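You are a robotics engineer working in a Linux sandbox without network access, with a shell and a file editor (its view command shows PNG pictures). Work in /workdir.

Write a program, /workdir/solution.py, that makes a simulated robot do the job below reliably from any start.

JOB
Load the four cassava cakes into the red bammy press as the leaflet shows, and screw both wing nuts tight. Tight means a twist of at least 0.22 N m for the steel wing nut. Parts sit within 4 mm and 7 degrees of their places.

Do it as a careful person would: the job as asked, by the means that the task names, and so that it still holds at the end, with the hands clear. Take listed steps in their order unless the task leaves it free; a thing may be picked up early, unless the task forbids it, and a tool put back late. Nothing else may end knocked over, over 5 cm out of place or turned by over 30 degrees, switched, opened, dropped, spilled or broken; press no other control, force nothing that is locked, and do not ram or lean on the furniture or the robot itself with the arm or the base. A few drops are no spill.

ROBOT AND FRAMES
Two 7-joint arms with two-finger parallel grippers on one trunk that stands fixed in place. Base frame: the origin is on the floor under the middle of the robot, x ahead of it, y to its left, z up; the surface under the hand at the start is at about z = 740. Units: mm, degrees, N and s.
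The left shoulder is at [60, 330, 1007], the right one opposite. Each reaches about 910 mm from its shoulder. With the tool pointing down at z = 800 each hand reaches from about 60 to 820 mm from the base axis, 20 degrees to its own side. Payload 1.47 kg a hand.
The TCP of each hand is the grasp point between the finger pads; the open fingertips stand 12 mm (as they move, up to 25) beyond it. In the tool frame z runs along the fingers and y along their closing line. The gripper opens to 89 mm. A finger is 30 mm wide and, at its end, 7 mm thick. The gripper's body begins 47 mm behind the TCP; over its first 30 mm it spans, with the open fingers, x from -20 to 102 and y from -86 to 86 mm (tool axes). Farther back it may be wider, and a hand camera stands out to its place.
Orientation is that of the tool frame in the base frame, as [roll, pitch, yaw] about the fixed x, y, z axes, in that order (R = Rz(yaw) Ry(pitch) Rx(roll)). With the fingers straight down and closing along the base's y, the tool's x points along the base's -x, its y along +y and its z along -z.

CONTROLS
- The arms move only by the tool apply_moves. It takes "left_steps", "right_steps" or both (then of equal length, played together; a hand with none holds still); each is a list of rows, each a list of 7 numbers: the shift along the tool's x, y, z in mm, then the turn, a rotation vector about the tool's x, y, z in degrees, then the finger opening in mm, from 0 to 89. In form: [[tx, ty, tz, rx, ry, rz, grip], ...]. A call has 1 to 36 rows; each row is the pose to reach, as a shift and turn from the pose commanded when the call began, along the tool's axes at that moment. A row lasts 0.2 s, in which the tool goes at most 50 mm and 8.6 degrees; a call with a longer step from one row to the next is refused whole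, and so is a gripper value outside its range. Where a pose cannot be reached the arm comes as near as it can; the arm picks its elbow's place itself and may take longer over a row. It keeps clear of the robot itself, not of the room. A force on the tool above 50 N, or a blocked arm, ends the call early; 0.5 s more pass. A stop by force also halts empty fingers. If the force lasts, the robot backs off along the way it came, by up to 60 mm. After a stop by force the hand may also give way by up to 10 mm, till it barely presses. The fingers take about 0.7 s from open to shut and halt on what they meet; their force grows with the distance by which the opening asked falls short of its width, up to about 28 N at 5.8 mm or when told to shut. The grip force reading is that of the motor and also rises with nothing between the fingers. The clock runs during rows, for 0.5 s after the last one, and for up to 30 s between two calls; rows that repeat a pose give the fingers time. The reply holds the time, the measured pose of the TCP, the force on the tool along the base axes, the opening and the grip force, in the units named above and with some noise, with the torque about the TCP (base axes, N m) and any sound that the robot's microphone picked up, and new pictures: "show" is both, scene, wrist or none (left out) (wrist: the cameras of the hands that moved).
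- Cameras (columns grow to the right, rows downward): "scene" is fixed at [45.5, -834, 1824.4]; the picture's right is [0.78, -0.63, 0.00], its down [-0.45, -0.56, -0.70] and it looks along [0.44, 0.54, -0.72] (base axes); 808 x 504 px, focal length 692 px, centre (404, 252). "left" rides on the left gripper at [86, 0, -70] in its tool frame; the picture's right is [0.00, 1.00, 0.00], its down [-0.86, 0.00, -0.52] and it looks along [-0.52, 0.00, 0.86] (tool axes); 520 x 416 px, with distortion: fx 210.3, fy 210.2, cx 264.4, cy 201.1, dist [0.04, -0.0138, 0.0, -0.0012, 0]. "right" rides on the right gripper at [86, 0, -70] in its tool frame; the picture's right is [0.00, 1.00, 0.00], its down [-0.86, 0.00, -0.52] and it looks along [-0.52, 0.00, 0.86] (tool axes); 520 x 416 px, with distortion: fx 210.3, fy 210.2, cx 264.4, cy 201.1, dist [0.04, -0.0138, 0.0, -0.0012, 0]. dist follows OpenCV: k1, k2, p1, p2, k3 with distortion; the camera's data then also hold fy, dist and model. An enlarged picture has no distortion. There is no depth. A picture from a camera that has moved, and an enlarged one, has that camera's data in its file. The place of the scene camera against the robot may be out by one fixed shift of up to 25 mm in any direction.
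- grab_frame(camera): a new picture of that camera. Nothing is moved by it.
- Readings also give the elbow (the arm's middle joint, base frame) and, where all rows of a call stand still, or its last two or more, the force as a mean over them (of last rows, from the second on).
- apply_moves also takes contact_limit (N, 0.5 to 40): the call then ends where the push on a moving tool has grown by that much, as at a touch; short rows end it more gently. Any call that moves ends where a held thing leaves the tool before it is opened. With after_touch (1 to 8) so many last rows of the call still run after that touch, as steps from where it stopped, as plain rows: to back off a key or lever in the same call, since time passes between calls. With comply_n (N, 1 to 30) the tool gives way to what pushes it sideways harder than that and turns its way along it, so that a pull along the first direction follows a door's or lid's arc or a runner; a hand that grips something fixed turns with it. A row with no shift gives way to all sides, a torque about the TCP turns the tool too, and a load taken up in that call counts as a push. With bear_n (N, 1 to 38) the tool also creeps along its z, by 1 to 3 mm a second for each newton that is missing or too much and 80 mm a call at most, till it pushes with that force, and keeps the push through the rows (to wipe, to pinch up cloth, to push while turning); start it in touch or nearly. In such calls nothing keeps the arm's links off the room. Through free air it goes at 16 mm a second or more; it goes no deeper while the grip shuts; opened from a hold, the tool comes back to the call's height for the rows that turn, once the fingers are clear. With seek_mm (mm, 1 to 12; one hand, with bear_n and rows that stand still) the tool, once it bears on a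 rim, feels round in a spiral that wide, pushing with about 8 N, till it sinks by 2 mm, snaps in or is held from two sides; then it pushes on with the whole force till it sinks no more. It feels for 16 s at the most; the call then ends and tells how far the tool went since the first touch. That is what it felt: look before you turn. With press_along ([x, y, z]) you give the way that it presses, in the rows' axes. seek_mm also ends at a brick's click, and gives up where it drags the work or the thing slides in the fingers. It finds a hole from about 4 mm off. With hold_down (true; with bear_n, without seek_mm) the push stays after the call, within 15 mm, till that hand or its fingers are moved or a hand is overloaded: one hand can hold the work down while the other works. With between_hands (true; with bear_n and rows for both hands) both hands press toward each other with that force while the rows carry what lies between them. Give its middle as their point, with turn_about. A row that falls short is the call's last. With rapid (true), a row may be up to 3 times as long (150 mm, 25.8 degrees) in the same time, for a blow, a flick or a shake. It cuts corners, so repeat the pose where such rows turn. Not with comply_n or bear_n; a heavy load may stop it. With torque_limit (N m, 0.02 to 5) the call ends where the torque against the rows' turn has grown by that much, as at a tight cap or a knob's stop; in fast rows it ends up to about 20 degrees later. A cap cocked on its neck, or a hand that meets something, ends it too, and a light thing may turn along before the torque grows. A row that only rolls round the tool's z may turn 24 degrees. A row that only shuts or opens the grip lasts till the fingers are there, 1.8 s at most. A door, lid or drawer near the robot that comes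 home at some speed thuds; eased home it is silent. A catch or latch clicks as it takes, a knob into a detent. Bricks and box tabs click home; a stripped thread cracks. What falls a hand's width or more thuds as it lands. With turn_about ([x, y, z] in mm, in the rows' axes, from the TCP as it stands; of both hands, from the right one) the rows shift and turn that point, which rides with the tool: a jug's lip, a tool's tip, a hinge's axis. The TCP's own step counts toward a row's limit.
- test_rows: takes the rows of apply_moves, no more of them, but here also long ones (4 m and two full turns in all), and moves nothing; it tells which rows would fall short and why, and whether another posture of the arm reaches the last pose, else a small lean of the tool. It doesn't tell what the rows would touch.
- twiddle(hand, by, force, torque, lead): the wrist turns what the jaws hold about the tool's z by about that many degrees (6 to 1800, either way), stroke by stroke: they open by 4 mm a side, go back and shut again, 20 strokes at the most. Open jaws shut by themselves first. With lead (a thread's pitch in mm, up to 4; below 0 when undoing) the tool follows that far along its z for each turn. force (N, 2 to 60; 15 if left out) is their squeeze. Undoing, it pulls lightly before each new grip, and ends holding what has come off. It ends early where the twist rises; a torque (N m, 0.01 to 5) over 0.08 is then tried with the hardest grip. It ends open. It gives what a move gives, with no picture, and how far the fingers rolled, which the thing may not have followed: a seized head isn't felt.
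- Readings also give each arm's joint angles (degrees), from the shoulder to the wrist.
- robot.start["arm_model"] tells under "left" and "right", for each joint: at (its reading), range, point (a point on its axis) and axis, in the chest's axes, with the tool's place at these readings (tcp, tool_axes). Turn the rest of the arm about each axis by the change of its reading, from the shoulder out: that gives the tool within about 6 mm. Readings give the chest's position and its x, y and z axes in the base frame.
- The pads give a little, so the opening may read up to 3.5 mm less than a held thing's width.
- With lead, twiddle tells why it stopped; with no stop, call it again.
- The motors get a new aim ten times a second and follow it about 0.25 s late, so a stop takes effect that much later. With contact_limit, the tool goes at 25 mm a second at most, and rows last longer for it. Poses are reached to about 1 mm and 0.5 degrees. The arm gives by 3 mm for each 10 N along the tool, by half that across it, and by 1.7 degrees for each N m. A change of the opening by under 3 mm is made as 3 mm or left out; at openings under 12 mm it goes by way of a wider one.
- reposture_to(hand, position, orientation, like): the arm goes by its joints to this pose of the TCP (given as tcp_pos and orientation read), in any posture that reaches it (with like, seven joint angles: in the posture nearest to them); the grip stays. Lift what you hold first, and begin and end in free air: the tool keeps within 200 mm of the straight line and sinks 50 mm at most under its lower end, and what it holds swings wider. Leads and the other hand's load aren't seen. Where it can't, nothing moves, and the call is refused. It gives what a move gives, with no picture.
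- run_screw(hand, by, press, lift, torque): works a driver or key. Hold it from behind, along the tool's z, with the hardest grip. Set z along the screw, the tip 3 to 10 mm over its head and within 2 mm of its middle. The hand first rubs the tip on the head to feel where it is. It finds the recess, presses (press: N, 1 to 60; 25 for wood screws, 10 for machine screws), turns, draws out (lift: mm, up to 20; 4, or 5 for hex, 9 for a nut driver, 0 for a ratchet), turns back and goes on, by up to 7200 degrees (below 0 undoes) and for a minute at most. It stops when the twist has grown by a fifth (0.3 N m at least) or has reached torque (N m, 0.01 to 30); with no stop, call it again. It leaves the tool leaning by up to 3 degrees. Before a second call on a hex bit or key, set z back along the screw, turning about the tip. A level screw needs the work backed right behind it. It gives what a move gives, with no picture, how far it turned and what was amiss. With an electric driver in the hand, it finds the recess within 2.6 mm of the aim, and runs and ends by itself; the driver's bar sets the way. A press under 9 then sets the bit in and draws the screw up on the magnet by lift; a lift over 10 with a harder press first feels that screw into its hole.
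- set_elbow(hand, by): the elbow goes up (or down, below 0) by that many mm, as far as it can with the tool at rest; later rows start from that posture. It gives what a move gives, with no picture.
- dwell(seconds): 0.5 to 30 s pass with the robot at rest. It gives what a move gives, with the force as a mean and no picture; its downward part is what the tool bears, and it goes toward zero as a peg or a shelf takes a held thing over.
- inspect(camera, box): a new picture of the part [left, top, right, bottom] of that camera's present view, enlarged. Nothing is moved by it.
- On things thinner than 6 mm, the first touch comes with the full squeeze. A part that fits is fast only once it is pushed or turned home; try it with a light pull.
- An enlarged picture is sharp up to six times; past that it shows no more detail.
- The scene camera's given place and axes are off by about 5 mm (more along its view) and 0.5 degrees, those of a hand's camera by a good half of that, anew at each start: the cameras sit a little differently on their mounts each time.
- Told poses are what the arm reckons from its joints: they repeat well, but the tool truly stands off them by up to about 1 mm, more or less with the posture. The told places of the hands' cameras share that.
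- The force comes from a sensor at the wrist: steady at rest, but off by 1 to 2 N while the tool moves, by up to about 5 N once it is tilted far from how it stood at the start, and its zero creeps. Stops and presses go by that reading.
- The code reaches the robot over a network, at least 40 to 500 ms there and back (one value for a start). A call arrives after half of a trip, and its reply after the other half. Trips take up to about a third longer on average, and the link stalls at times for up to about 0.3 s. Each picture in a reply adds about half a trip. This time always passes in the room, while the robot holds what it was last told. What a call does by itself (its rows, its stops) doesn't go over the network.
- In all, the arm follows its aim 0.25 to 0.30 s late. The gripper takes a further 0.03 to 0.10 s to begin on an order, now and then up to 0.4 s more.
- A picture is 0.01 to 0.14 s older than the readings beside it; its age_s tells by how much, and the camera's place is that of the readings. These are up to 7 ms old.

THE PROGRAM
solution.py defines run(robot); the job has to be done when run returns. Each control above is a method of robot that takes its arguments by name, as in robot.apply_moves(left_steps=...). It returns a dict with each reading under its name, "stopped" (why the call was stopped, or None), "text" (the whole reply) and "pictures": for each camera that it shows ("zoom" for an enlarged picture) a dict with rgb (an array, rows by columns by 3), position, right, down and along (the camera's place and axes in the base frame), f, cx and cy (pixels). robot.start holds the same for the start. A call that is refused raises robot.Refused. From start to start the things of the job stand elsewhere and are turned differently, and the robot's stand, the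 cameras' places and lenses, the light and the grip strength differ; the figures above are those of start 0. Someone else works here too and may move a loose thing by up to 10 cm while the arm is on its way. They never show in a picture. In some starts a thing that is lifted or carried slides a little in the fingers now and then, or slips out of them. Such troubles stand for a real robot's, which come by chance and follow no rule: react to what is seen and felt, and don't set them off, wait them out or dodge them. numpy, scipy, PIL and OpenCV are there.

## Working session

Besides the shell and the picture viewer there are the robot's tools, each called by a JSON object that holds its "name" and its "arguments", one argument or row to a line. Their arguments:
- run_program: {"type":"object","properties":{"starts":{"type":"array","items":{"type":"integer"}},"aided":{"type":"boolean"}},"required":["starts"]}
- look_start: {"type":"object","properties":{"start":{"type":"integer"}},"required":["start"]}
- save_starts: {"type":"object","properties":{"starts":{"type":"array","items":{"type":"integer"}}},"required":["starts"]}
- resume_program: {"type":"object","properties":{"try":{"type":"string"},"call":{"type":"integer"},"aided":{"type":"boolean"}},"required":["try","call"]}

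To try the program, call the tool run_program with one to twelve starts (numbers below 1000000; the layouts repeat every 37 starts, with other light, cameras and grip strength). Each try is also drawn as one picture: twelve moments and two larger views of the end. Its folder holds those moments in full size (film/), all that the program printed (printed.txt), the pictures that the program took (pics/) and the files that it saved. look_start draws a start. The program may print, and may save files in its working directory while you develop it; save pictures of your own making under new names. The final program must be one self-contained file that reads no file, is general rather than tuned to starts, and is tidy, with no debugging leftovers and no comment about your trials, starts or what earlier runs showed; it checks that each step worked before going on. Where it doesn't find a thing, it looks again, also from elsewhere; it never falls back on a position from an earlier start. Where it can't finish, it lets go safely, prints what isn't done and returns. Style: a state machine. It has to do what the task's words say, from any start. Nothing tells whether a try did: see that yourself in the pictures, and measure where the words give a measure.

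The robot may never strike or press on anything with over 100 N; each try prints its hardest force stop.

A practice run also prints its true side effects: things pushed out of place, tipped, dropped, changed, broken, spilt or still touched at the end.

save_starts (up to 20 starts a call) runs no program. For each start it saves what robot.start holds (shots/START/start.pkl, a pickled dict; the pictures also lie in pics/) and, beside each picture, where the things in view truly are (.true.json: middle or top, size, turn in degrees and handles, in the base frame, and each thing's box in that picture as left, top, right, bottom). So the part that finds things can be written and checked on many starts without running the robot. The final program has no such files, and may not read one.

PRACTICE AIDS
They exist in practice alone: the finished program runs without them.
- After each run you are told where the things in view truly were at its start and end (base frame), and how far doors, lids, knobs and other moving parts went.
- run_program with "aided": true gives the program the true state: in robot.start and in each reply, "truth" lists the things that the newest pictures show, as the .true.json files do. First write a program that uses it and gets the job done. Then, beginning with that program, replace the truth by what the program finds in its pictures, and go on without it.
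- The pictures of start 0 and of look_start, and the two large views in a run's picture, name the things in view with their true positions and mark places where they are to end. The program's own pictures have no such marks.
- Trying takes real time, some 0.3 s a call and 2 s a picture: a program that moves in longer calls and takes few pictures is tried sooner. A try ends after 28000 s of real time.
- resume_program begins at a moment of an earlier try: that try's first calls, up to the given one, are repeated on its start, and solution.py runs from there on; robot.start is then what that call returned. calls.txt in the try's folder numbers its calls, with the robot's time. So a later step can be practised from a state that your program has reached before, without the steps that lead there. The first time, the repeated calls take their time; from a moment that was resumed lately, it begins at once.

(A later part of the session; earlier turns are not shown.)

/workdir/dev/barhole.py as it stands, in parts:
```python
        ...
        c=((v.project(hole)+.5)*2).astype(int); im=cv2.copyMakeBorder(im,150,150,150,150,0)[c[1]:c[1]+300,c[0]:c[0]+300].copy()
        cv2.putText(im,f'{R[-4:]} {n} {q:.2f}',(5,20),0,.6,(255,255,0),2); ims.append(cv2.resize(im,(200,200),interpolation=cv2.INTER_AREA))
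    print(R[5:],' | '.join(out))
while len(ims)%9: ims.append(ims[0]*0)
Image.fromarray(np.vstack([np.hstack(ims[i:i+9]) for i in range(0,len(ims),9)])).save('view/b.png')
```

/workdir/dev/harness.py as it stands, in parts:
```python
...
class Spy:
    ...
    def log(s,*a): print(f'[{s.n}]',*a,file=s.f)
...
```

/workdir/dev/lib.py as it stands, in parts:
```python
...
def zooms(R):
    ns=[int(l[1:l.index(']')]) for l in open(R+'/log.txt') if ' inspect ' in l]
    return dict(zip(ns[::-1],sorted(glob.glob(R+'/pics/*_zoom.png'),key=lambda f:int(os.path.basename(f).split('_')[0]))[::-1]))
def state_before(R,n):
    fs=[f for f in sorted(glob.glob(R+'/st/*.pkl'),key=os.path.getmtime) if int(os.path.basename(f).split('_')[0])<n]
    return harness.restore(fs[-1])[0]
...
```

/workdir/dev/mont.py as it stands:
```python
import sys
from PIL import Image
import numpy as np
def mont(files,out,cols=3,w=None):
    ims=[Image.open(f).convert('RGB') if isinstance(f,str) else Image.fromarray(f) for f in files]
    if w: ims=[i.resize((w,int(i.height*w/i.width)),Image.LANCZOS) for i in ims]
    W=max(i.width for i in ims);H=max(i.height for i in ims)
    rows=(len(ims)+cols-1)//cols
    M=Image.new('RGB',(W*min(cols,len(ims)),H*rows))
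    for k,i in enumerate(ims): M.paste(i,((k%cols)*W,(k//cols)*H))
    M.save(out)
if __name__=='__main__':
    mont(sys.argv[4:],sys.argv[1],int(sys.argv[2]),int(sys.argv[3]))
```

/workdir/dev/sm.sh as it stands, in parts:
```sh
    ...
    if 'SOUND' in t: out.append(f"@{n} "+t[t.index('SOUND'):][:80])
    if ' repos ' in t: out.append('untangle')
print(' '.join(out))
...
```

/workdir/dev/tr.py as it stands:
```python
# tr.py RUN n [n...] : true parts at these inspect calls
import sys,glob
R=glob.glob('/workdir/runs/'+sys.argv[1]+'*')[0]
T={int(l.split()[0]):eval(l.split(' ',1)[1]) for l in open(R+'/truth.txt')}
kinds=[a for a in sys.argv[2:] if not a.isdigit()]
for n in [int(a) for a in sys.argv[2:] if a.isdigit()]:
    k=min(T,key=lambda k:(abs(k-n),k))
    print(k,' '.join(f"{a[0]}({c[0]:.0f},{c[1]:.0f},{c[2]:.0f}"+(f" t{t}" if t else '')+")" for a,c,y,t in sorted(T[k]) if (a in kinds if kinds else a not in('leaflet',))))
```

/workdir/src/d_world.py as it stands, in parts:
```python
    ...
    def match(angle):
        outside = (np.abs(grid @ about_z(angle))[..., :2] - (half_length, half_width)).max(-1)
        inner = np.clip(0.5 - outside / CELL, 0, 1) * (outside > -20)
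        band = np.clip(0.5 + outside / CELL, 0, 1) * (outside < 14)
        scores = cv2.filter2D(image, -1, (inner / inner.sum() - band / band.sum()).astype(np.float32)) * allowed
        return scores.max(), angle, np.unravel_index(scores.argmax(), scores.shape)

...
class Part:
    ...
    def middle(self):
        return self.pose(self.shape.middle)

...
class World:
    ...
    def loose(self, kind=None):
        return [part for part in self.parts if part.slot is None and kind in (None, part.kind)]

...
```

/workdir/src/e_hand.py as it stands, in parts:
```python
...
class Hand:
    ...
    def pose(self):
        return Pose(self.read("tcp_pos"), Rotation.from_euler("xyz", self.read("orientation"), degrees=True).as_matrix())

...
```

{"name": "run_program", "arguments": {
  "starts": [4000,4002,4005,4007,4010,4013,4016,4018,4020,4021,4023,4027],
  "aided": true
}}

```text
start 4000: the program ran to its end; ended at 1030 s after 461 calls; force stops 0; side effects: none; picture: runs/046_start4000/film.png
truly, at the start (base frame, mm): press ring middle [674.0, 148.0, 758.0], turned -150.0 degrees; cassava cake middle [614.0, -441.0, 755.0], turned -106.0 degrees; wooden plunger middle [703.0, -32.0, 760.0], turned -105.0 degrees; press ring middle [597.0, 107.0, 758.0], turned 2.0 degrees; cassava cake middle [592.0, -518.0, 755.0], turned -106.0 degrees; wooden plunger middle [791.0, 86.0, 760.0], turned -172.0 degrees; press ring middle [756.0, 187.0, 758.0], turned 34.0 degrees; cassava cake middle [691.0, -463.0, 755.0], turned -106.0 degrees; wooden plunger middle [535.0, -327.0, 760.0], turned 44.0 degrees; press ring middle [658.0, 42.0, 758.0], turned -111.0 degrees; cassava cake middle [669.0, -540.0, 755.0], turned -106.0 degrees; wooden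 plunger middle [439.0, -351.0, 760.0], turned 64.0 degrees; press bar middle [482.0, -95.0, 749.0], turned -88.0 degrees; steel wing nut middle [539.0, 183.0, 749.0], turned -160.0 degrees; steel wing nut middle [752.0, -376.0, 751.0], turned -67.0 degrees
truly, at the end (base frame, mm): press ring middle [629.0, -77.0, 778.0], turned -171.0 degrees; cassava cake middle [629.0, -144.0, 771.0], turned -76.0 degrees; wooden plunger middle [703.0, -32.0, 760.0], turned -105.0 degrees; press ring middle [629.0, -275.0, 778.0], turned -38.0 degrees; wooden plunger middle [628.0, -145.0, 802.0], turned 168.0 degrees; press ring middle [628.0, -144.0, 778.0], turned 3.0 degrees; cassava cake middle [630.0, -277.0, 771.0], turned -88.0 degrees; wooden plunger middle [630.0, -77.0, 802.0], turned 64.0 degrees; press ring middle [629.0, -209.0, 778.0], turned -133.0 degrees; wooden plunger middle [629.0, -208.0, 802.0], turned 84.0 degrees; press bar middle [628.0, -177.0, 831.0], turned -90.0 degrees; steel wing nut middle [628.0, -24.0, 851.0], turned 74.0 degrees; steel wing nut middle [628.0, -330.0, 851.0], turned -30.0 degrees; leaflet middle [927.0, -177.0, 873.0], turned -90.0 degrees; blue enamel tray middle [642.0, -491.0, 746.0], turned -106.0 degrees
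Step 'fetch' did not work out: the fingers missed the plunger
The press is loaded and both nuts are tight.
real 871 750 calls 461

start 4002: the program ran to its end; ended at 945 s after 432 calls; force stops 0; side effects: none; picture: runs/046_start4002/film.png
truly, at the start (base frame, mm): press ring middle [373.0, 29.0, 758.0], turned 83.0 degrees; cassava cake middle [620.0, -506.0, 755.0], turned -99.0 degrees; wooden plunger middle [821.0, 106.0, 760.0], turned 81.0 degrees; press ring middle [608.0, 23.0, 758.0], turned -157.0 degrees; cassava cake middle [607.0, -585.0, 755.0], turned -99.0 degrees; wooden plunger middle [664.0, -310.0, 760.0], turned -77.0 degrees; press ring middle [594.0, 246.0, 758.0], turned -137.0 degrees; cassava cake middle [699.0, -519.0, 755.0], turned -99.0 degrees; wooden plunger middle [714.0, -135.0, 760.0], turned -65.0 degrees; press ring middle [685.0, 68.0, 758.0], turned 16.0 degrees; cassava cake middle [686.0, -598.0, 755.0], turned -99.0 degrees; wooden plunger middle [677.0, -55.0, 760.0], turned -94.0 degrees; press bar middle [467.0, -306.0, 749.0], turned 111.0 degrees; steel wing nut middle [486.0, -147.0, 749.0], turned -169.0 degrees; steel wing nut middle [717.0, -405.0, 751.0], turned -93.0 degrees
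truly, at the end (base frame, mm): press ring middle [593.0, -245.0, 778.0], turned 44.0 degrees; cassava cake middle [593.0, -114.0, 771.0], turned -59.0 degrees; wooden plunger middle [592.0, -245.0, 802.0], turned 53.0 degrees; press ring middle [593.0, -311.0, 778.0], turned 179.0 degrees; wooden plunger middle [594.0, -179.0, 802.0], turned -68.0 degrees; press ring middle [593.0, -113.0, 778.0], turned -170.0 degrees; cassava cake middle [595.0, -311.0, 771.0], turned -77.0 degrees; wooden plunger middle [592.0, -113.0, 802.0], turned -54.0 degrees; press ring middle [593.0, -179.0, 778.0], turned -5.0 degrees; wooden plunger middle [593.0, -310.0, 802.0], turned -115.0 degrees; press bar middle [593.0, -213.0, 831.0], turned 90.0 degrees; steel wing nut middle [593.0, -59.0, 852.0], turned -104.0 degrees; steel wing nut middle [593.0, -365.0, 851.0], turned -77.0 degrees; leaflet middle [892.0, -212.0, 873.0], turned -90.0 degrees
Step 'tighten' did not work out: the nut is not on its stud
The press is loaded and both nuts are tight.
real 824 716 calls 432

start 4005: the program ran to its end; ended at 936 s after 462 calls; force stops 0; side effects: none; picture: runs/046_start4005/film.png
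truly, at the start (base frame, mm): press ring middle [556.0, 304.0, 758.0], turned 85.0 degrees; cassava cake middle [576.0, -426.0, 755.0], turned -66.0 degrees; wooden plunger middle [508.0, 120.0, 760.0], turned -107.0 degrees; press ring middle [608.0, 234.0, 758.0], turned 50.0 degrees; cassava cake middle [609.0, -499.0, 755.0], turned -66.0 degrees; wooden plunger middle [726.0, -59.0, 760.0], turned -106.0 degrees; press ring middle [668.0, 298.0, 758.0], turned 38.0 degrees; cassava cake middle [649.0, -393.0, 755.0], turned -66.0 degrees; wooden plunger middle [520.0, -227.0, 760.0], turned 120.0 degrees; press ring middle [704.0, 78.0, 758.0], turned -157.0 degrees; cassava cake middle [682.0, -466.0, 755.0], turned -66.0 degrees; wooden plunger middle [704.0, -230.0, 760.0], turned -95.0 degrees; press bar middle [441.0, -100.0, 749.0], turned 74.0 degrees; steel wing nut middle [683.0, 210.0, 749.0], turned -55.0 degrees; steel wing nut middle [749.0, -318.0, 749.0], turned 107.0 degrees
truly, at the end (base frame, mm): press ring middle [629.0, -6.0, 778.0], turned 56.0 degrees; wooden plunger middle [629.0, -73.0, 802.0], turned -127.0 degrees; press ring middle [628.0, -205.0, 778.0], turned 49.0 degrees; cassava cake middle [627.0, -205.0, 771.0], turned -32.0 degrees; wooden plunger middle [629.0, -6.0, 802.0], turned -96.0 degrees; press ring middle [628.0, -138.0, 778.0], turned 8.0 degrees; cassava cake middle [628.0, -72.0, 771.0], turned -33.0 degrees; wooden plunger middle [629.0, -205.0, 802.0], turned 119.0 degrees; press ring middle [629.0, -73.0, 778.0], turned 164.0 degrees; wooden plunger middle [629.0, -138.0, 802.0], turned -85.0 degrees; press bar middle [629.0, -106.0, 831.0], turned 90.0 degrees; steel wing nut middle [628.0, -259.0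, 852.0], turned 150.0 degrees; steel wing nut middle [628.0, 47.0, 851.0], turned 41.0 degrees; leaflet middle [929.0, -90.0, 873.0], turned -91.0 degrees
Step 'fetch' did not work out: the fingers missed the nut
The press is loaded and both nuts are tight.
real 817 735 calls 462

start 4007: the program ran to its end; ended at 1053 s after 475 calls; force stops 0; side effects: none; picture: runs/046_start4007/film.png
truly, at the start (base frame, mm): press ring middle [431.0, 262.0, 758.0], turned 8.0 degrees; cassava cake middle [558.0, -381.0, 755.0], turned -114.0 degrees; wooden plunger middle [799.0, 136.0, 760.0], turned 165.0 degrees; press ring middle [591.0, 166.0, 758.0], turned 109.0 degrees; cassava cake middle [526.0, -454.0, 755.0], turned -114.0 degrees; wooden plunger middle [685.0, -72.0, 760.0], turned -90.0 degrees; press ring middle [372.0, 52.0, 758.0], turned -40.0 degrees; cassava cake middle [631.0, -413.0, 755.0], turned -114.0 degrees; wooden plunger middle [681.0, -204.0, 760.0], turned -52.0 degrees; press ring middle [707.0, 74.0, 758.0], turned -95.0 degrees; cassava cake middle [599.0, -486.0, 755.0], turned -114.0 degrees; wooden plunger middle [663.0, -262.0, 760.0], turned -70.0 degrees; press bar middle [388.0, -177.0, 749.0], turned -59.0 degrees; steel wing nut middle [514.0, -105.0, 749.0], turned -6.0 degrees; steel wing nut middle [740.0, -351.0, 751.0], turned -80.0 degrees; blue enamel tray middle [579.0, -433.0, 746.0], turned -114.0 degrees
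truly, at the end (base frame, mm): press ring middle [593.0, -239.0, 778.0], turned -78.0 degrees; cassava cake middle [594.0, -239.0, 771.0], turned -104.0 degrees; wooden plunger middle [593.0, -109.0, 802.0], turned 145.0 degrees; press ring middle [593.0, -43.0, 778.0], turned 89.0 degrees; cassava cake middle [593.0, -176.0, 771.0], turned -75.0 degrees; wooden plunger middle [593.0, -238.0, 802.0], turned -101.0 degrees; press ring middle [594.0, -175.0, 778.0], turned -61.0 degrees; cassava cake middle [594.0, -110.0, 771.0], turned -83.0 degrees; wooden plunger middle [593.0, -42.0, 802.0], turned -36.0 degrees; press ring middle [593.0, -109.0, 778.0], turned -115.0 degrees; cassava cake middle [593.0, -44.0, 771.0], turned -76.0 degrees; wooden plunger middle [596.0, -174.0, 802.0], turned -61.0 degrees; press bar middle [594.0, -141.0, 831.0], turned -90.0 degrees; steel wing nut middle [593.0, 12.0, 851.0], turned -37.0 degrees; steel wing nut middle [593.0, -294.0, 851.0], turned -7.0 degrees; leaflet middle [894.0, -140.0, 873.0], turned -91.0 degrees
The press is loaded and both nuts are tight.
real 951 800 calls 475

start 4010: the program ran to its end; ended at 1094 s after 493 calls; force stops 0; side effects: none; picture: runs/046_start4010/film.png
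truly, at the start (base frame, mm): press ring middle [713.0, 216.0, 758.0], turned -165.0 degrees; cassava cake middle [570.0, -549.0, 755.0], turned -73.0 degrees; wooden plunger middle [536.0, 49.0, 760.0], turned 29.0 degrees; press ring middle [402.0, 27.0, 758.0], turned 123.0 degrees; cassava cake middle [593.0, -625.0, 755.0], turned -73.0 degrees; wooden plunger middle [667.0, -91.0, 760.0], turned -104.0 degrees; press ring middle [554.0, 149.0, 758.0], turned -126.0 degrees; cassava cake middle [647.0, -526.0, 755.0], turned -73.0 degrees; wooden plunger middle [700.0, -243.0, 760.0], turned -60.0 degrees; press ring middle [702.0, 23.0, 758.0], turned -84.0 degrees; cassava cake middle [670.0, -602.0, 755.0], turned -73.0 degrees; wooden plunger middle [676.0, -334.0, 760.0], turned -121.0 degrees; press bar middle [439.0, -228.0, 749.0], turned 65.0 degrees; steel wing nut middle [768.0, 100.0, 749.0], turned 128.0 degrees; steel wing nut middle [495.0, -471.0, 749.0], turned -128.0 degrees
truly, at the end (base frame, mm): press ring middle [593.0, -114.0, 778.0], turned 154.0 degrees; cassava cake middle [594.0, -113.0, 771.0], turned -31.0 degrees; wooden plunger middle [593.0, -113.0, 802.0], turned 10.0 degrees; press ring middle [594.0, -179.0, 778.0], turned 93.0 degrees; wooden plunger middle [592.0, -245.0, 802.0], turned -122.0 degrees; press ring middle [592.0, -245.0, 778.0], turned -162.0 degrees; cassava cake middle [592.0, -312.0, 771.0], turned -61.0 degrees; wooden plunger middle [592.0, -311.0, 802.0], turned -69.0 degrees; press ring middle [593.0, -311.0, 778.0], turned -145.0 degrees; cassava cake middle [595.0, -179.0, 771.0], turned -29.0 degrees; wooden plunger middle [594.0, -178.0, 802.0], turned -98.0 degrees; press bar middle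 [593.0, -212.0, 831.0], turned 90.0 degrees; steel wing nut middle [593.0, -365.0, 851.0], turned -175.0 degrees; steel wing nut middle [593.0, -59.0, 851.0], turned 151.0 degrees; leaflet middle [892.0, -212.0, 873.0], turned -90.0 degrees
Step 'fetch' did not work out: the fingers missed the ring
Step 'carry' did not work out: stopped in row 17 (left hand): the held thing left the tool; the commanded pose is now the measured one
The press is loaded and both nuts are tight.
real 913 789 calls 493

start 4013: the program ran to its end; ended at 1011 s after 489 calls; force stops 0; side effects: none; picture: runs/046_start4013/film.png
truly, at the start (base frame, mm): press ring middle [710.0, 321.0, 758.0], turned 110.0 degrees; cassava cake middle [504.0, -376.0, 755.0], turned -124.0 degrees; wooden plunger middle [569.0, 94.0, 760.0], turned -120.0 degrees; press ring middle [655.0, 186.0, 758.0], turned -64.0 degrees; cassava cake middle [459.0, -442.0, 755.0], turned -124.0 degrees; wooden plunger middle [645.0, 68.0, 760.0], turned 145.0 degrees; press ring middle [748.0, 245.0, 758.0], turned 138.0 degrees; cassava cake middle [570.0, -420.0, 755.0], turned -124.0 degrees; wooden plunger middle [664.0, -202.0, 760.0], turned -102.0 degrees; press ring middle [452.0, 48.0, 758.0], turned 125.0 degrees; cassava cake middle [525.0, -487.0, 755.0], turned -124.0 degrees; wooden plunger middle [702.0, -261.0, 760.0], turned -91.0 degrees; press bar middle [412.0, -185.0, 749.0], turned -116.0 degrees; steel wing nut middle [507.0, 264.0, 749.0], turned -31.0 degrees; steel wing nut middle [685.0, -329.0, 749.0], turned 128.0 degrees; blue enamel tray middle [514.0, -431.0, 746.0], turned -124.0 degrees
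truly, at the end (base frame, mm): press ring middle [594.0, -174.0, 778.0], turned 71.0 degrees; wooden plunger middle [595.0, -240.0, 802.0], turned -151.0 degrees; press ring middle [594.0, -42.0, 778.0], turned -84.0 degrees; wooden plunger middle [593.0, -109.0, 802.0], turned 134.0 degrees; press ring middle [593.0, -108.0, 778.0], turned 108.0 degrees; wooden plunger middle [594.0, -174.0, 802.0], turned -102.0 degrees; press ring middle [594.0, -240.0, 778.0], turned 94.0 degrees; wooden plunger middle [594.0, -42.0, 802.0], turned -70.0 degrees; press bar middle [592.0, -142.0, 831.0], turned -90.0 degrees; steel wing nut middle [593.0, 12.0, 851.0], turned 74.0 degrees; steel wing nut middle [593.0, -294.0, 852.0], turned -56.0 degrees; leaflet middle [892.0, -141.0, 873.0], turned -90.0 degrees; blue enamel tray middle [514.0, -431.0, 746.0], turned -124.0 degrees
The press is loaded and both nuts are tight.
real 885 752 calls 489

start 4016: the program ran to its end; ended at 988 s after 477 calls; force stops 0; side effects: none; picture: runs/046_start4016/film.png
truly, at the start (base frame, mm): press ring middle [641.0, 151.0, 758.0], turned -132.0 degrees; cassava cake middle [609.0, -557.0, 755.0], turned -79.0 degrees; wooden plunger middle [511.0, 89.0, 760.0], turned 175.0 degrees; press ring middle [767.0, 22.0, 758.0], turned 40.0 degrees; cassava cake middle [624.0, -635.0, 755.0], turned -79.0 degrees; wooden plunger middle [715.0, -128.0, 760.0], turned -64.0 degrees; press ring middle [758.0, 126.0, 758.0], turned -67.0 degrees; cassava cake middle [687.0, -541.0, 755.0], turned -79.0 degrees; wooden plunger middle [761.0, -314.0, 760.0], turned -76.0 degrees; press ring middle [640.0, 15.0, 758.0], turned 127.0 degrees; cassava cake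 middle [703.0, -620.0, 755.0], turned -79.0 degrees; wooden plunger middle [704.0, -375.0, 760.0], turned -119.0 degrees; press bar middle [453.0, -242.0, 749.0], turned 130.0 degrees; steel wing nut middle [528.0, -22.0, 749.0], turned 91.0 degrees; steel wing nut middle [452.0, -379.0, 749.0], turned -147.0 degrees
truly, at the end (base frame, mm): press ring middle [629.0, -347.0, 778.0], turned 147.0 degrees; cassava cake middle [628.0, -149.0, 771.0], turned -35.0 degrees; wooden plunger middle [628.0, -214.0, 802.0], turned 34.0 degrees; press ring middle [628.0, -149.0, 778.0], turned 70.0 degrees; wooden plunger middle [628.0, -347.0, 802.0], turned -84.0 degrees; press ring middle [628.0, -214.0, 778.0], turned -97.0 degrees; cassava cake middle [627.0, -347.0, 771.0], turned -64.0 degrees; wooden plunger middle [628.0, -148.0, 802.0], turned -58.0 degrees; press ring middle [629.0, -281.0, 778.0], turned 91.0 degrees; cassava cake middle [628.0, -283.0, 771.0], turned -54.0 degrees; wooden plunger middle [630.0, -281.0, 802.0], turned -104.0 degrees; press bar middle [629.0, -246.0, 831.0], turned 90.0 degrees; steel wing nut middle [628.0, -400.0, 852.0], turned -142.0 degrees; steel wing nut middle [628.0, -94.0, 851.0], turned 61.0 degrees; leaflet middle [917.0, -213.0, 873.0], turned -88.0 degrees
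Step 'carry' did not work out: stopped in row 17 (right hand): the held thing left the tool; the commanded pose is now the measured one
Step 'carry' did not work out: stopped in row 10 (left hand): the held thing left the tool; the commanded pose is now the measured one
The press is loaded and both nuts are tight.
real 883 760 calls 477

start 4018: the program ran to its end; ended at 953 s after 461 calls; force stops 0; side effects: none; picture: runs/046_start4018/film.png
truly, at the start (base frame, mm): press ring middle [603.0, 9.0, 758.0], turned 52.0 degrees; cassava cake middle [596.0, -573.0, 755.0], turned -105.0 degrees; wooden plunger middle [508.0, -104.0, 760.0], turned -61.0 degrees; press ring middle [791.0, 38.0, 758.0], turned -75.0 degrees; cassava cake middle [576.0, -651.0, 755.0], turned -105.0 degrees; wooden plunger middle [686.0, -181.0, 760.0], turned -73.0 degrees; press ring middle [399.0, 12.0, 758.0], turned -125.0 degrees; cassava cake middle [674.0, -594.0, 755.0], turned -105.0 degrees; wooden plunger middle [721.0, -299.0, 760.0], turned -107.0 degrees; press ring middle [662.0, -91.0, 758.0], turned 98.0 degrees; cassava cake middle [653.0, -671.0, 755.0], turned -105.0 degrees; wooden plunger middle [682.0, -391.0, 760.0], turned -86.0 degrees; press bar middle [413.0, -335.0, 749.0], turned -67.0 degrees; steel wing nut middle [554.0, 147.0, 749.0], turned 170.0 degrees; steel wing nut middle [720.0, -473.0, 751.0], turned -99.0 degrees
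truly, at the end (base frame, mm): press ring middle [594.0, -315.0, 778.0], turned 21.0 degrees; cassava cake middle [592.0, -382.0, 771.0], turned -80.0 degrees; wooden plunger middle [595.0, -250.0, 802.0], turned -80.0 degrees; press ring middle [594.0, -250.0, 778.0], turned -93.0 degrees; wooden plunger middle [593.0, -383.0, 802.0], turned -93.0 degrees; press ring middle [593.0, -383.0, 778.0], turned -176.0 degrees; cassava cake middle [594.0, -186.0, 771.0], turned -64.0 degrees; wooden plunger middle [595.0, -315.0, 802.0], turned -107.0 degrees; press ring middle [594.0, -184.0, 778.0], turned 88.0 degrees; wooden plunger middle [594.0, -184.0, 802.0], turned -65.0 degrees; press bar middle [592.0, -284.0, 831.0], turned -90.0 degrees; steel wing nut middle [593.0, -130.0, 851.0], turned -134.0 degrees; steel wing nut middle [593.0, -436.0, 852.0], turned -160.0 degrees; leaflet middle [892.0, -283.0, 873.0], turned -90.0 degrees
The press is loaded and both nuts are tight.
real 823 701 calls 461

start 4020: the program ran to its end; ended at 920 s after 481 calls; force stops 0; side effects: none; picture: runs/046_start4020/film.png
truly, at the start (base frame, mm): press ring middle [626.0, 76.0, 758.0], turned -134.0 degrees; cassava cake middle [551.0, -521.0, 755.0], turned -85.0 degrees; wooden plunger middle [516.0, 42.0, 760.0], turned -4.0 degrees; press ring middle [681.0, -7.0, 758.0], turned -40.0 degrees; cassava cake middle [558.0, -601.0, 755.0], turned -85.0 degrees; wooden plunger middle [670.0, -167.0, 760.0], turned -117.0 degrees; press ring middle [712.0, 150.0, 758.0], turned -155.0 degrees; cassava cake middle [631.0, -514.0, 755.0], turned -85.0 degrees; wooden plunger middle [663.0, -273.0, 760.0], turned -100.0 degrees; press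 ring middle [634.0, 215.0, 758.0], turned 175.0 degrees; cassava cake middle [638.0, -594.0, 755.0], turned -85.0 degrees; wooden plunger middle [676.0, -361.0, 760.0], turned -90.0 degrees; press bar middle [455.0, -238.0, 749.0], turned -64.0 degrees; steel wing nut middle [749.0, 73.0, 749.0], turned 129.0 degrees; steel wing nut middle [709.0, -429.0, 751.0], turned -95.0 degrees
truly, at the end (base frame, mm): press ring middle [592.0, -310.0, 778.0], turned 176.0 degrees; wooden plunger middle [593.0, -178.0, 802.0], turned -25.0 degrees; press ring middle [593.0, -244.0, 778.0], turned -91.0 degrees; wooden plunger middle [592.0, -311.0, 802.0], turned -126.0 degrees; press ring middle [593.0, -178.0, 778.0], turned -177.0 degrees; wooden plunger middle [595.0, -113.0, 802.0], turned -81.0 degrees; press ring middle [594.0, -114.0, 778.0], turned 145.0 degrees; wooden plunger middle [593.0, -245.0, 802.0], turned -77.0 degrees; press bar middle [593.0, -212.0, 831.0], turned -90.0 degrees; steel wing nut middle [593.0, -59.0, 851.0], turned -13.0 degrees; steel wing nut middle [593.0, -365.0, 851.0], turned 11.0 degrees; leaflet middle [892.0, -212.0, 873.0], turned -90.0 degrees
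Step 'fetch' did not work out: the fingers met something on their way to the cake
Step 'carry' did not work out: stopped in row 12 (right hand): the held thing left the tool; the commanded pose is now the measured one
The press is loaded and both nuts are tight.
real 812 713 calls 481

start 4021: the program ran to its end; ended at 983 s after 458 calls; force stops 0; side effects: none; picture: runs/046_start4021/film.png
truly, at the start (base frame, mm): press ring middle [489.0, 183.0, 758.0], turned 176.0 degrees; cassava cake middle [657.0, -374.0, 755.0], turned -120.0 degrees; wooden plunger middle [718.0, 21.0, 760.0], turned -101.0 degrees; press ring middle [428.0, 319.0, 758.0], turned 27.0 degrees; cassava cake middle [617.0, -443.0, 755.0], turned -120.0 degrees; wooden plunger middle [741.0, -65.0, 760.0], turned -95.0 degrees; press ring middle [723.0, 292.0, 758.0], turned 134.0 degrees; cassava cake middle [726.0, -414.0, 755.0], turned -120.0 degrees; wooden plunger middle [769.0, -140.0, 760.0], turned -56.0 degrees; press ring middle [630.0, 123.0, 758.0], turned -144.0 degrees; cassava cake middle [686.0, -484.0, 755.0], turned -120.0 degrees; wooden plunger middle [481.0, -345.0, 760.0], turned -143.0 degrees; press bar middle [492.0, -68.0, 749.0], turned -77.0 degrees; steel wing nut middle [735.0, 101.0, 749.0], turned -1.0 degrees; steel wing nut middle [711.0, -263.0, 751.0], turned -85.0 degrees
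truly, at the end (base frame, mm): press ring middle [628.0, -138.0, 778.0], turned 144.0 degrees; cassava cake middle [628.0, -72.0, 771.0], turned -85.0 degrees; wooden plunger middle [629.0, -6.0, 802.0], turned -111.0 degrees; press ring middle [628.0, -204.0, 778.0], turned -53.0 degrees; cassava cake middle [628.0, -5.0, 771.0], turned -72.0 degrees; wooden plunger middle [628.0, -73.0, 802.0], turned -97.0 degrees; press ring middle [627.0, -73.0, 778.0], turned 105.0 degrees; cassava cake middle [630.0, -203.0, 771.0], turned -96.0 degrees; wooden plunger middle [629.0, -204.0, 802.0], turned -56.0 degrees; press ring middle [628.0, -6.0, 778.0], turned -154.0 degrees; cassava cake middle [629.0, -139.0, 771.0], turned -85.0 degrees; wooden plunger middle [628.0, -138.0, 802.0], turned -122.0 degrees; press bar middle [628.0, -106.0, 831.0], turned -90.0 degrees; steel wing nut middle [628.0, 47.0, 852.0], turned -13.0 degrees; steel wing nut middle [628.0, -259.0, 851.0], turned -157.0 degrees; leaflet middle [927.0, -106.0, 873.0], turned -90.0 degrees
The press is loaded and both nuts are tight.
real 859 740 calls 458

start 4023: the program ran to its end; ended at 615 s after 312 calls; force stops 0; side effects: none; picture: runs/046_start4023/film.png
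truly, at the start (base frame, mm): press ring middle [582.0, 161.0, 758.0], turned 144.0 degrees; cassava cake middle [621.0, -491.0, 755.0], turned -108.0 degrees; wooden plunger middle [632.0, 19.0, 760.0], turned 74.0 degrees; press ring middle [822.0, 117.0, 758.0], turned -111.0 degrees; cassava cake middle [596.0, -567.0, 755.0], turned -108.0 degrees; wooden plunger middle [711.0, -163.0, 760.0], turned -95.0 degrees; press ring middle [402.0, 66.0, 758.0], turned -177.0 degrees; cassava cake middle [697.0, -516.0, 755.0], turned -108.0 degrees; wooden plunger middle [677.0, -228.0, 760.0], turned -74.0 degrees; press ring middle [677.0, 120.0, 758.0], turned -121.0 degrees; cassava cake middle [671.0, -592.0, 755.0], turned -108.0 degrees; wooden plunger middle [699.0, -337.0, 760.0], turned -96.0 degrees; press bar middle [437.0, -210.0, 749.0], turned -122.0 degrees; steel wing nut middle [719.0, 62.0, 749.0], turned -154.0 degrees; steel wing nut middle [473.0, -404.0, 749.0], turned 108.0 degrees
truly, at the end (base frame, mm): press ring middle [593.0, -311.0, 778.0], turned 93.0 degrees; cassava cake middle [621.0, -491.0, 755.0], turned -108.0 degrees; wooden plunger middle [411.0, -2.0, 760.0], turned 85.0 degrees; press ring middle [593.0, -245.0, 778.0], turned -152.0 degrees; cassava cake middle [596.0, -567.0, 755.0], turned -108.0 degrees; wooden plunger middle [510.0, 90.0, 760.0], turned -67.0 degrees; press ring middle [593.0, -179.0, 778.0], turned 167.0 degrees; cassava cake middle [697.0, -516.0, 755.0], turned -108.0 degrees; wooden plunger middle [677.0, -228.0, 760.0], turned -74.0 degrees; press ring middle [600.0, -102.0, 785.0], turned -159.0 degrees; cassava cake middle [671.0, -592.0, 755.0], turned -108.0 degrees; wooden plunger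 middle [699.0, -337.0, 760.0], turned -96.0 degrees; press bar middle [437.0, -210.0, 749.0], turned -122.0 degrees; steel wing nut middle [719.0, 62.0, 749.0], turned -154.0 degrees; steel wing nut middle [473.0, -404.0, 749.0], turned 108.0 degrees; blue enamel tray middle [646.0, -541.0, 746.0], turned -108.0 degrees
Step 'carry' did not work out: stopped in row 21 (left hand): the held thing left the tool; the commanded pose is now the measured one
Step 'carry' did not work out: stopped in row 4 (right hand): the held thing left the tool; the commanded pose is now the measured one
Step 'carry' did not work out: stopped in row 12 (right hand): the held thing left the tool; the commanded pose is now the measured one
Step 'carry' did not work out: stopped in row 19 (right hand): the held thing left the tool; the commanded pose is now the measured one
Not done: ring 4 is not in its place; cake 1 is not in its place; cake 2 is not in its place; cake 3 is not in its place; cake 4 is not in its place; plunger 1 is not in its place; plunger 2 is not in its place; plunger 3 is not in its place; plunger 4 is not in its place; bar 1 is not in its place; nut 1 is not in its place; nut 2 is not in its place; nut 1 is not down and tight; nut 2 is not down and tight.
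real 632 466 calls 312

start 4027: the program ran to its end; ended at 965 s after 475 calls; force stops 0; side effects: none; picture: runs/046_start4027/film.png
truly, at the start (base frame, mm): press ring middle [591.0, 259.0, 758.0], turned 53.0 degrees; cassava cake middle [546.0, -465.0, 755.0], turned -117.0 degrees; wooden plunger middle [650.0, 118.0, 760.0], turned 41.0 degrees; press ring middle [594.0, 66.0, 758.0], turned 156.0 degrees; cassava cake middle [510.0, -536.0, 755.0], turned -117.0 degrees; wooden plunger middle [711.0, 9.0, 760.0], turned 111.0 degrees; press ring middle [750.0, 139.0, 758.0], turned 172.0 degrees; cassava cake middle [617.0, -500.0, 755.0], turned -117.0 degrees; wooden plunger middle [684.0, -227.0, 760.0], turned -98.0 degrees; press ring middle [432.0, 122.0, 758.0], turned -47.0 degrees; cassava cake middle [582.0, -572.0, 755.0], turned -117.0 degrees; wooden plunger middle [707.0, -334.0, 760.0], turned -97.0 degrees; press bar middle [489.0, -143.0, 749.0], turned -87.0 degrees; steel wing nut middle [533.0, 162.0, 749.0], turned -26.0 degrees; steel wing nut middle [669.0, -389.0, 751.0], turned -57.0 degrees
truly, at the end (base frame, mm): press ring middle [593.0, -113.0, 778.0], turned 27.0 degrees; wooden plunger middle [594.0, -112.0, 802.0], turned 18.0 degrees; press ring middle [594.0, -245.0, 778.0], turned 126.0 degrees; wooden plunger middle [592.0, -310.0, 802.0], turned 81.0 degrees; press ring middle [593.0, -180.0, 778.0], turned 152.0 degrees; wooden plunger middle [593.0, -246.0, 802.0], turned -99.0 degrees; press ring middle [593.0, -310.0, 778.0], turned -97.0 degrees; wooden plunger middle [594.0, -179.0, 802.0], turned -78.0 degrees; press bar middle [593.0, -212.0, 831.0], turned -90.0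 degrees; steel wing nut middle [593.0, -59.0, 851.0], turned 73.0 degrees; steel wing nut middle [593.0, -365.0, 852.0], turned -105.0 degrees; leaflet middle [892.0, -212.0, 873.0], turned -90.0 degrees; blue enamel tray middle [564.0, -518.0, 746.0], turned -117.0 degrees
Step 'fetch' did not work out: the fingers missed the plunger
Step 'carry' did not work out: stopped in row 5 (left hand): the held thing left the tool; the commanded pose is now the measured one
Step 'carry' did not work out: stopped in row 6 (left hand): the held thing left the tool; the commanded pose is now the measured one
The press is loaded and both nuts are tight.
real 809 704 calls 475
```

```bash
cd /workdir; dev/sm.sh 046_start4000 | grep -E 'plunger|missing' | cut -c1-400; grep -n "in slot plunger" runs/046_start4000/log.txt; echo; dev/sm.sh 046_start4023 | sed -E 's/untangle//g; s/stopped in row ([0-9]+) \((left|right) hand\): the held thing left[^;]*;[^;]*;/LEFT r\1;/; s/ +/ /g' | cut -c1-330; echo; dev/sm.sh 046_start4002 | tail -4 | cut -c1-700
```

```text
34 missing [] 
173 plunger r1 c20 [534 -326 760 ] 0 t5 5 @178 TROUBLE the fingers missed the plunger; SEARCH@180 slot@182:plunger0,0.72 tgt@182:0.0,[0.0, 0.0, 0.0] slot@182:plunger1,0.0 tgt@182:0.0,[0.0, 0.0, 0.0] slot@182:plunger2,0.0 tgt@182:0.0,[0.0, 0.0, 0.0] slot@182:plunger3,0.0 
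182 missing [] 
182 plunger r3 c20 [470 -300 760 ] 0 t5 5 
195 plunger r1 c20 [437 -351 760 ] 0 t5 5 
208 plunger l2 c24 [791 85 760 ] 0 t20 20 
298:[182] # in slot plunger 0 0.72 61 [-0.23 -0.92  0.9 ] lean 0.3
300:[182] # in slot plunger 1 0.0 0 [0. 0. 0.] lean 0.0
302:[182] # in slot plunger 2 0.0 0 [0. 0. 0.] lean 0.0
304:[182] # in slot plunger 3 0.0 0 [0. 0. 0.] lean 0.0
331:[195] # in slot plunger 3 0.92 119 [ 0.36 -0.21  0.14] lean 0.7
357:[208] # in slot plunger 1 0.95 116 [0.12 0.28 0.23] lean 0.8
386:[224] # in slot plunger 2 0.94 142 [ 0.12 -0.26  0.67] lean 0.4

== /workdir/runs/046_start4023
 
35 missing [] 
35 ring l3 c15 [678 119 758 ] 0 t5 5 @44 TROUBLE LEFT r21; SEARCH@46 slot@48:ring0,0.36 slot@48:ring1,0.25 slot@48:ring2,0.2 slot@48:ring3,0.26 
48 missing [] 
48 ring l3 c15 [582 160 758 ] 0 t5 5 held@55:0.41,[-12, -1, 6],24.9 @55 new goal None [381.73 -61.4 775.15] 7; held@57:0.41,[-2, -1, -2],1.8 
61 ring r2 c14 [384 -87 758 ] 0 t0 0 held@72:0.29,[-12, 1, -6],17.5 @72 new goal None [382.19 -61.47 774.23] 2; held@75:0.33,[2, 0, 0],3.1 
79 ring r0 c13 [379 -31 758 ] 0 t0 0 
91 ring r2 c13 [402 65 758 ] 0 t0 0 @97 TROUBLE LEFT r4; SEARCH@99 slot@101:ring1,0.0 slot@101:ring2,0.0 slot@101:ring3,0.0 
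101 missing [] 
101 ring r2 c15 [414 68 758 ] 0 t0 0 held@109:0.32,[-14, -1, 4],26.3 @109 new goal None [411.66 -1.29 774.14] 2; held@112:0.34,[4, 0, -3],9.8 
116 ring r2 c13 [410 12 758 ] 0 t0 0 held@124:0.31,[-1, 0, 1],1.9 @124 new goal None [501.8 88.61 773.73] 2; held@127:0.32,[-8, 2, 5],21.0 
131 ring r2 c13 [499 98 758 ] 0 t0 0 held@139:0.3,[-17, 2, 10],23.4 @139 new goal None [412.22 -2.54 773.54] 2; held@142:0.28,[-2, -1, 4],12.6 
146 ring r2 c14 [419 13 758 ] 0 t0 0 @152 TROUBLE LEFT r12; SEARCH@154 slot@156:ring1,0.6 slot@156:ring2,0.14 slot@156:ring3,0.37 
156 missing [] 
156 ring l1 c23 [821 116 758 ] 0 t30 30 
171 ring rN c48 [610 -141 786] 72 t20 43 pick@174:[0, 0, 0]False SEARCH@174 slot@176:ring2,0.19 slot@176:ring3,0.18 
176 missing ['ring'] slot@178:ring2,0.32 slot@178:ring3,0.24 
178 missing [] 
178 ring r2 c13 [533 139 758 ] 0 t0 0 held@186:0.92,[-6, 0, -2],17.6 @186 new goal 2 [ 589.85 -176.51 795.93] 17; 
194 ring rN c42 [558 -130 797] 60 t45 17 pick@196:[0, 0, 0]False SEARCH@196 slot@198:ring3,0.27 
198 missing [] 
198 ring r3 c14 [600 -101 784] 0 t0 0 pick@200:[0, 0, 0]False 
200 plunger rN c0 [631 20 760 ] 0 t0 0 
213 plunger rN c0 [710 -162 760 ] 0 t0 0 @221 TROUBLE LEFT r19; SEARCH@223 
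225 missing [] 
249 missing [] 
269 missing [] 
289 missing [] 
309 missing []

238 nut r0 c5 [717 -403 751 ] 0 t0 0 sought:@252[-0.0, -0.2, -0.6] 
255 nut rN c37 [485 -145 749] 89 t5 58 held@262:0.87,[0, 0, 2],26.9 
267 nut l1 c1 [419 -91 751 ] 0 t0 0 tgt@275:0.96,[-2.9, -1.0, 0.1] sought:@279[-0.0, 1.2, -0.8] turn@309:1000/995F turn@344:1162/1157F nutq@348:0.48 @348 TROUBLE the nut is not on its stud; SEARCH@350 
352 missing [] turn@383:1144/1139F turn@408:821/816F turn@418:210/212T turn@428:28/1297T REVIEW@430
```

```bash
cd /workdir && python - <<'E'
import cv2,numpy as np,sys
sys.path.insert(0,'dev')
from lib import *
def g(R,n,raw=False):
    f=zooms(R)[n] if raw else f'{R}/dbg/{n:03d}.jpg'
    im=cv2.resize(cv2.imread(f),(500,400),interpolation=cv2.INTER_AREA); cv2.putText(im,f'{R[-4:]} {n}',(5,20),0,.7,(0,255,255),2); return im
A='runs/046_start4023'
rows=[[g(A,48,1),g(A,55),g(A,72),g(A,109)],[g(A,124),g(A,174),g(A,196),g(A,200)],[g(A,198,1),g('runs/046_start4000',182,1),g('runs/046_start4002',348),g(A,186)]]
cv2.imwrite('view/b.png',np.vstack([np.hstack(r) for r in rows]))
E
python dev/tr.py 046_start4023 38 48 55 72 109 124 156 174 196 200 ring
```

```text
39 r(402,66,758) r(582,161,758) r(677,120,758) r(822,117,758)
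48 r(402,66,758) r(582,161,758) r(597,-130,790 t68) r(822,117,758)
55 r(402,66,758) r(591,-112,814 t45) r(604,-140,792 t89) r(822,117,758)
72 r(402,66,758) r(592,-183,813 t46) r(602,-142,792 t90) r(822,117,758)
109 r(591,-185,812 t46) r(593,-311,778) r(601,-142,792 t91) r(822,117,758)
124 r(590,-185,813 t46) r(593,-311,778) r(602,-142,792 t90) r(822,117,758)
156 r(533,140,758 t180) r(593,-311,778) r(602,-141,792 t90) r(822,117,758)
174 r(533,140,758 t180) r(593,-311,778) r(593,-245,778) r(602,-141,792 t90)
196 r(593,-311,778) r(593,-245,778) r(593,-179,778 t180) r(600,-102,785)
200 r(593,-311,778) r(593,-245,778) r(593,-179,778 t180) r(600,-102,785)
```

View /workdir/view/b.png

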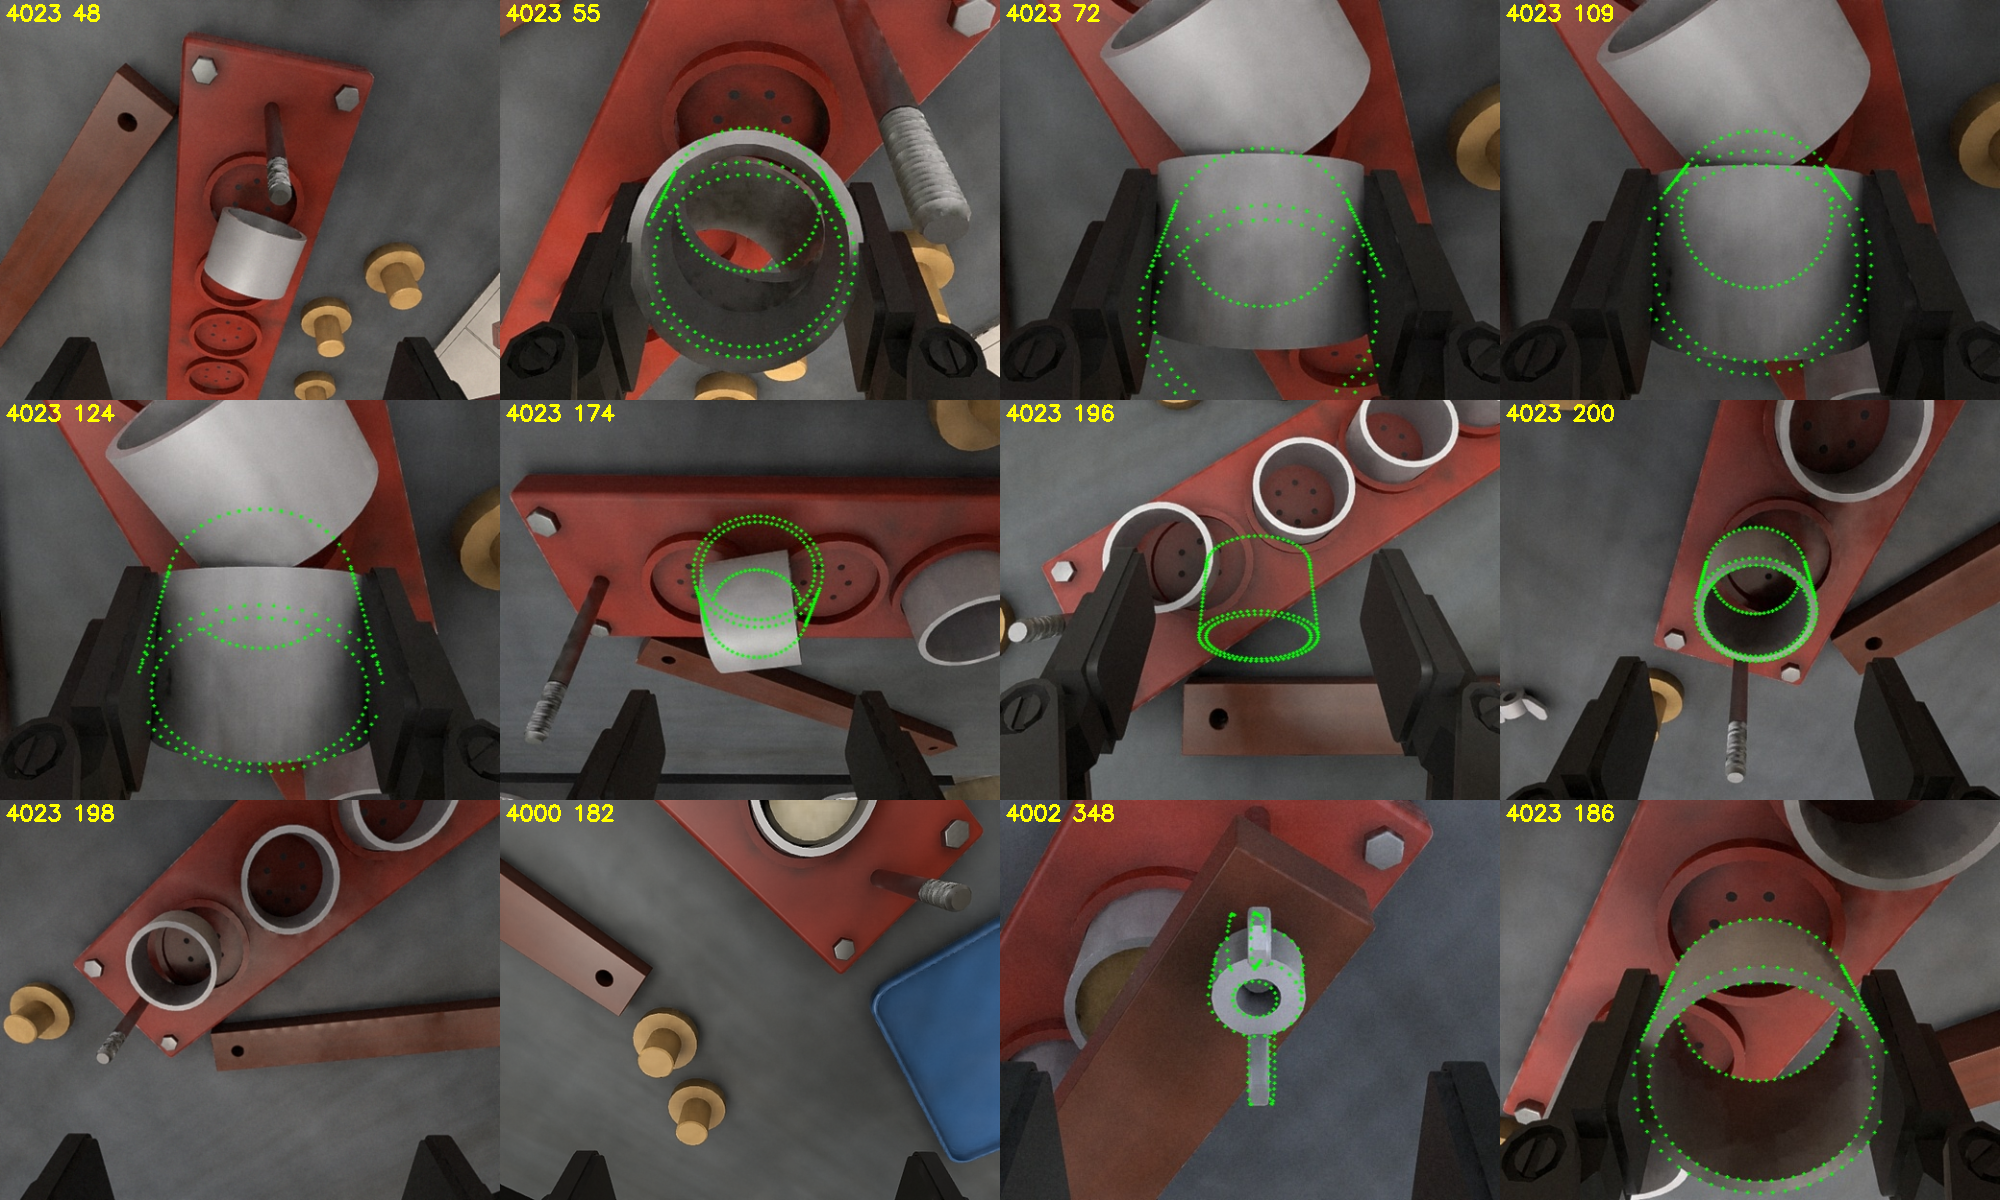

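```bash
cd /workdir && grep -nE "propped" runs/046_start4023/log.txt | cut -c1-120 | head -40; python - <<'E'
import sys; sys.path.insert(0,'dev')
from lib import *
R='runs/046_start4023'
for n in (49,62,102,157,172,179,195,199,201,226,250):
    j=state_before(R,n); print(n,[(p.middle.round().astype(int).tolist(),round(p.pose.lean),p.propped) for p in j.world.loose('ring')])
import re,collections
S=collections.defaultdict(list)
for f in glob.glob('runs/04[2-6]*/log.txt')+glob.glob('runs/03[5-9]*/log.txt'):
    st=None
    for l in open(f):
        m=re.match(r'\[\d+\] == (\w+)',l)
        if m: st=m[1]
        m=re.match(r'\[(\d+)\] # in slot (\w+) \d ([\d.]+) (\d+)',l)
        if m and float(m[3])>0.6: S[m[2],st].append((int(m[4]),float(m[3]),f[5:-8],m[1]))
for k,v in sorted(S.items()):
    c=np.array([a[:2] for a in v]); print(k,len(v),'count',np.percentile(c[:,0],[0,1,50]),'q',np.percentile(c[:,1],[0,1,50]), sorted(v)[:6] if k[1]=='search' else '')
E
```

```text
66:[48] # propped ring 744.0 0.76 155 [ 614.53 -154.47  774.36] 72 gap -9.0
67:[48] # propped ring 763.0 0.78 186 [ 610.55 -141.54  786.22] 72 gap -3.6
68:[48] # propped ring 840.0 0.77 186 [585.45 -96.72 861.01] 71 gap 13.3
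283:[156] # propped ring 744.0 0.62 107 [ 562.26 -160.85  765.15] 86 gap -8.6
284:[156] # propped ring 763.0 0.94 128 [ 600.81 -139.92  792.57] 90 gap -7.2
285:[156] # propped ring 796.0 0.7 175 [ 558.75 -117.06  821.55] 94 gap 6.8
286:[156] # propped ring 840.0 0.77 180 [556.38 -72.43 860.83] 94 gap 11.6
327:[176] # propped ring 744.0 0.5 133 [ 595.92 -115.63  758.78] 18 gap -9.3
328:[176] # propped ring 763.0 0.37 185 [ 603.39 -166.81  781.48] 43 gap -9.1
329:[176] # propped ring 744.0 0.67 154 [ 540.11 -126.69  765.25] 57 gap -9.5
330:[176] # propped ring 763.0 0.67 187 [ 563.49 -137.63  804.18] 57 gap 6.0
331:[176] # propped ring 744.0 0.51 128 [ 599.49 -117.53  765.83] 20 gap -9.2
332:[176] # propped ring 763.0 0.44 173 [ 604.74 -171.41  776.28] 20 gap -9.4
333:[176] # propped ring 796.0 0.65 153 [ 602.71 -133.17  819.65] 60 gap -13.9
382:[198] # propped ring 744.0 0.61 140 [599.01 -88.83 771.2 ] 27 gap -9.8
383:[198] # propped ring 763.0 0.94 206 [ 600.25 -101.62  784.85] 0 gap -0.3
49 [([583, 160, 758], 0, False), ([403, 66, 758], 0, False), ([821, 116, 758], 0, False), ([611, -142, 786], 72, True)]
62 [([403, 66, 758], 0, False), ([821, 116, 758], 0, False), ([611, -142, 786], 72, True), ([385, -87, 758], 0, False)]
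102 [([821, 116, 758], 0, False), ([611, -142, 786], 72, True), ([415, 69, 758], 0, False)]
157 [([821, 116, 758], 0, False), ([611, -142, 786], 72, True), ([559, -117, 822], 86, True)]
172 [([611, -142, 786], 72, True), ([559, -117, 822], 86, True)]
179 [([559, -130, 797], 60, True), ([534, 140, 758], 0, False)]
195 [([559, -130, 797], 60, True)]
199 [([600, -102, 785], 0, True)]
201 [([622, -72, 766], 86, False)]
226 [([622, -72, 766], 86, False)]
250 [([625, -74, 766], 91, False)]
('bar', 'check') 81 count [118.  158.8 188. ] q [0.62 0.64 0.74] 
('bar', 'review') 78 count [193. 193. 211.] q [0.61 0.61 0.81] 
('cake', 'check') 319 count [34.   34.18 40.  ] q [0.63 0.73 1.  ] 
('cake', 'search') 2 count [24.  24.2 34. ] q [0.62 0.62 0.78] [(24, 0.62, '043_start1006', '125'), (44, 0.95, '036_start275', '120')]
('nut', 'check') 209 count [135. 135. 135.] q [0.84 0.84 0.91] 
('nut', 'search') 2 count [21.   22.28 85.  ] q [0.62 0.62 0.76] [(21, 0.62, '037_start297', '370'), (149, 0.89, '046_start4002', '352')]
('plunger', 'check') 327 count [ 96. 108. 127.] q [0.7  0.81 0.93] 
('plunger', 'search') 2 count [41.  41.2 51. ] q [0.61 0.61 0.67] [(41, 0.61, '046_start4016', '223'), (61, 0.72, '046_start4000', '182')]
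('ring', 'check') 331 count [179. 185. 208.] q [0.81 0.83 0.91] 
('ring', 'search') 1 count [15. 15. 15.] q [1. 1. 1.] [(15, 1.0, '043_start1029', '65')]
```

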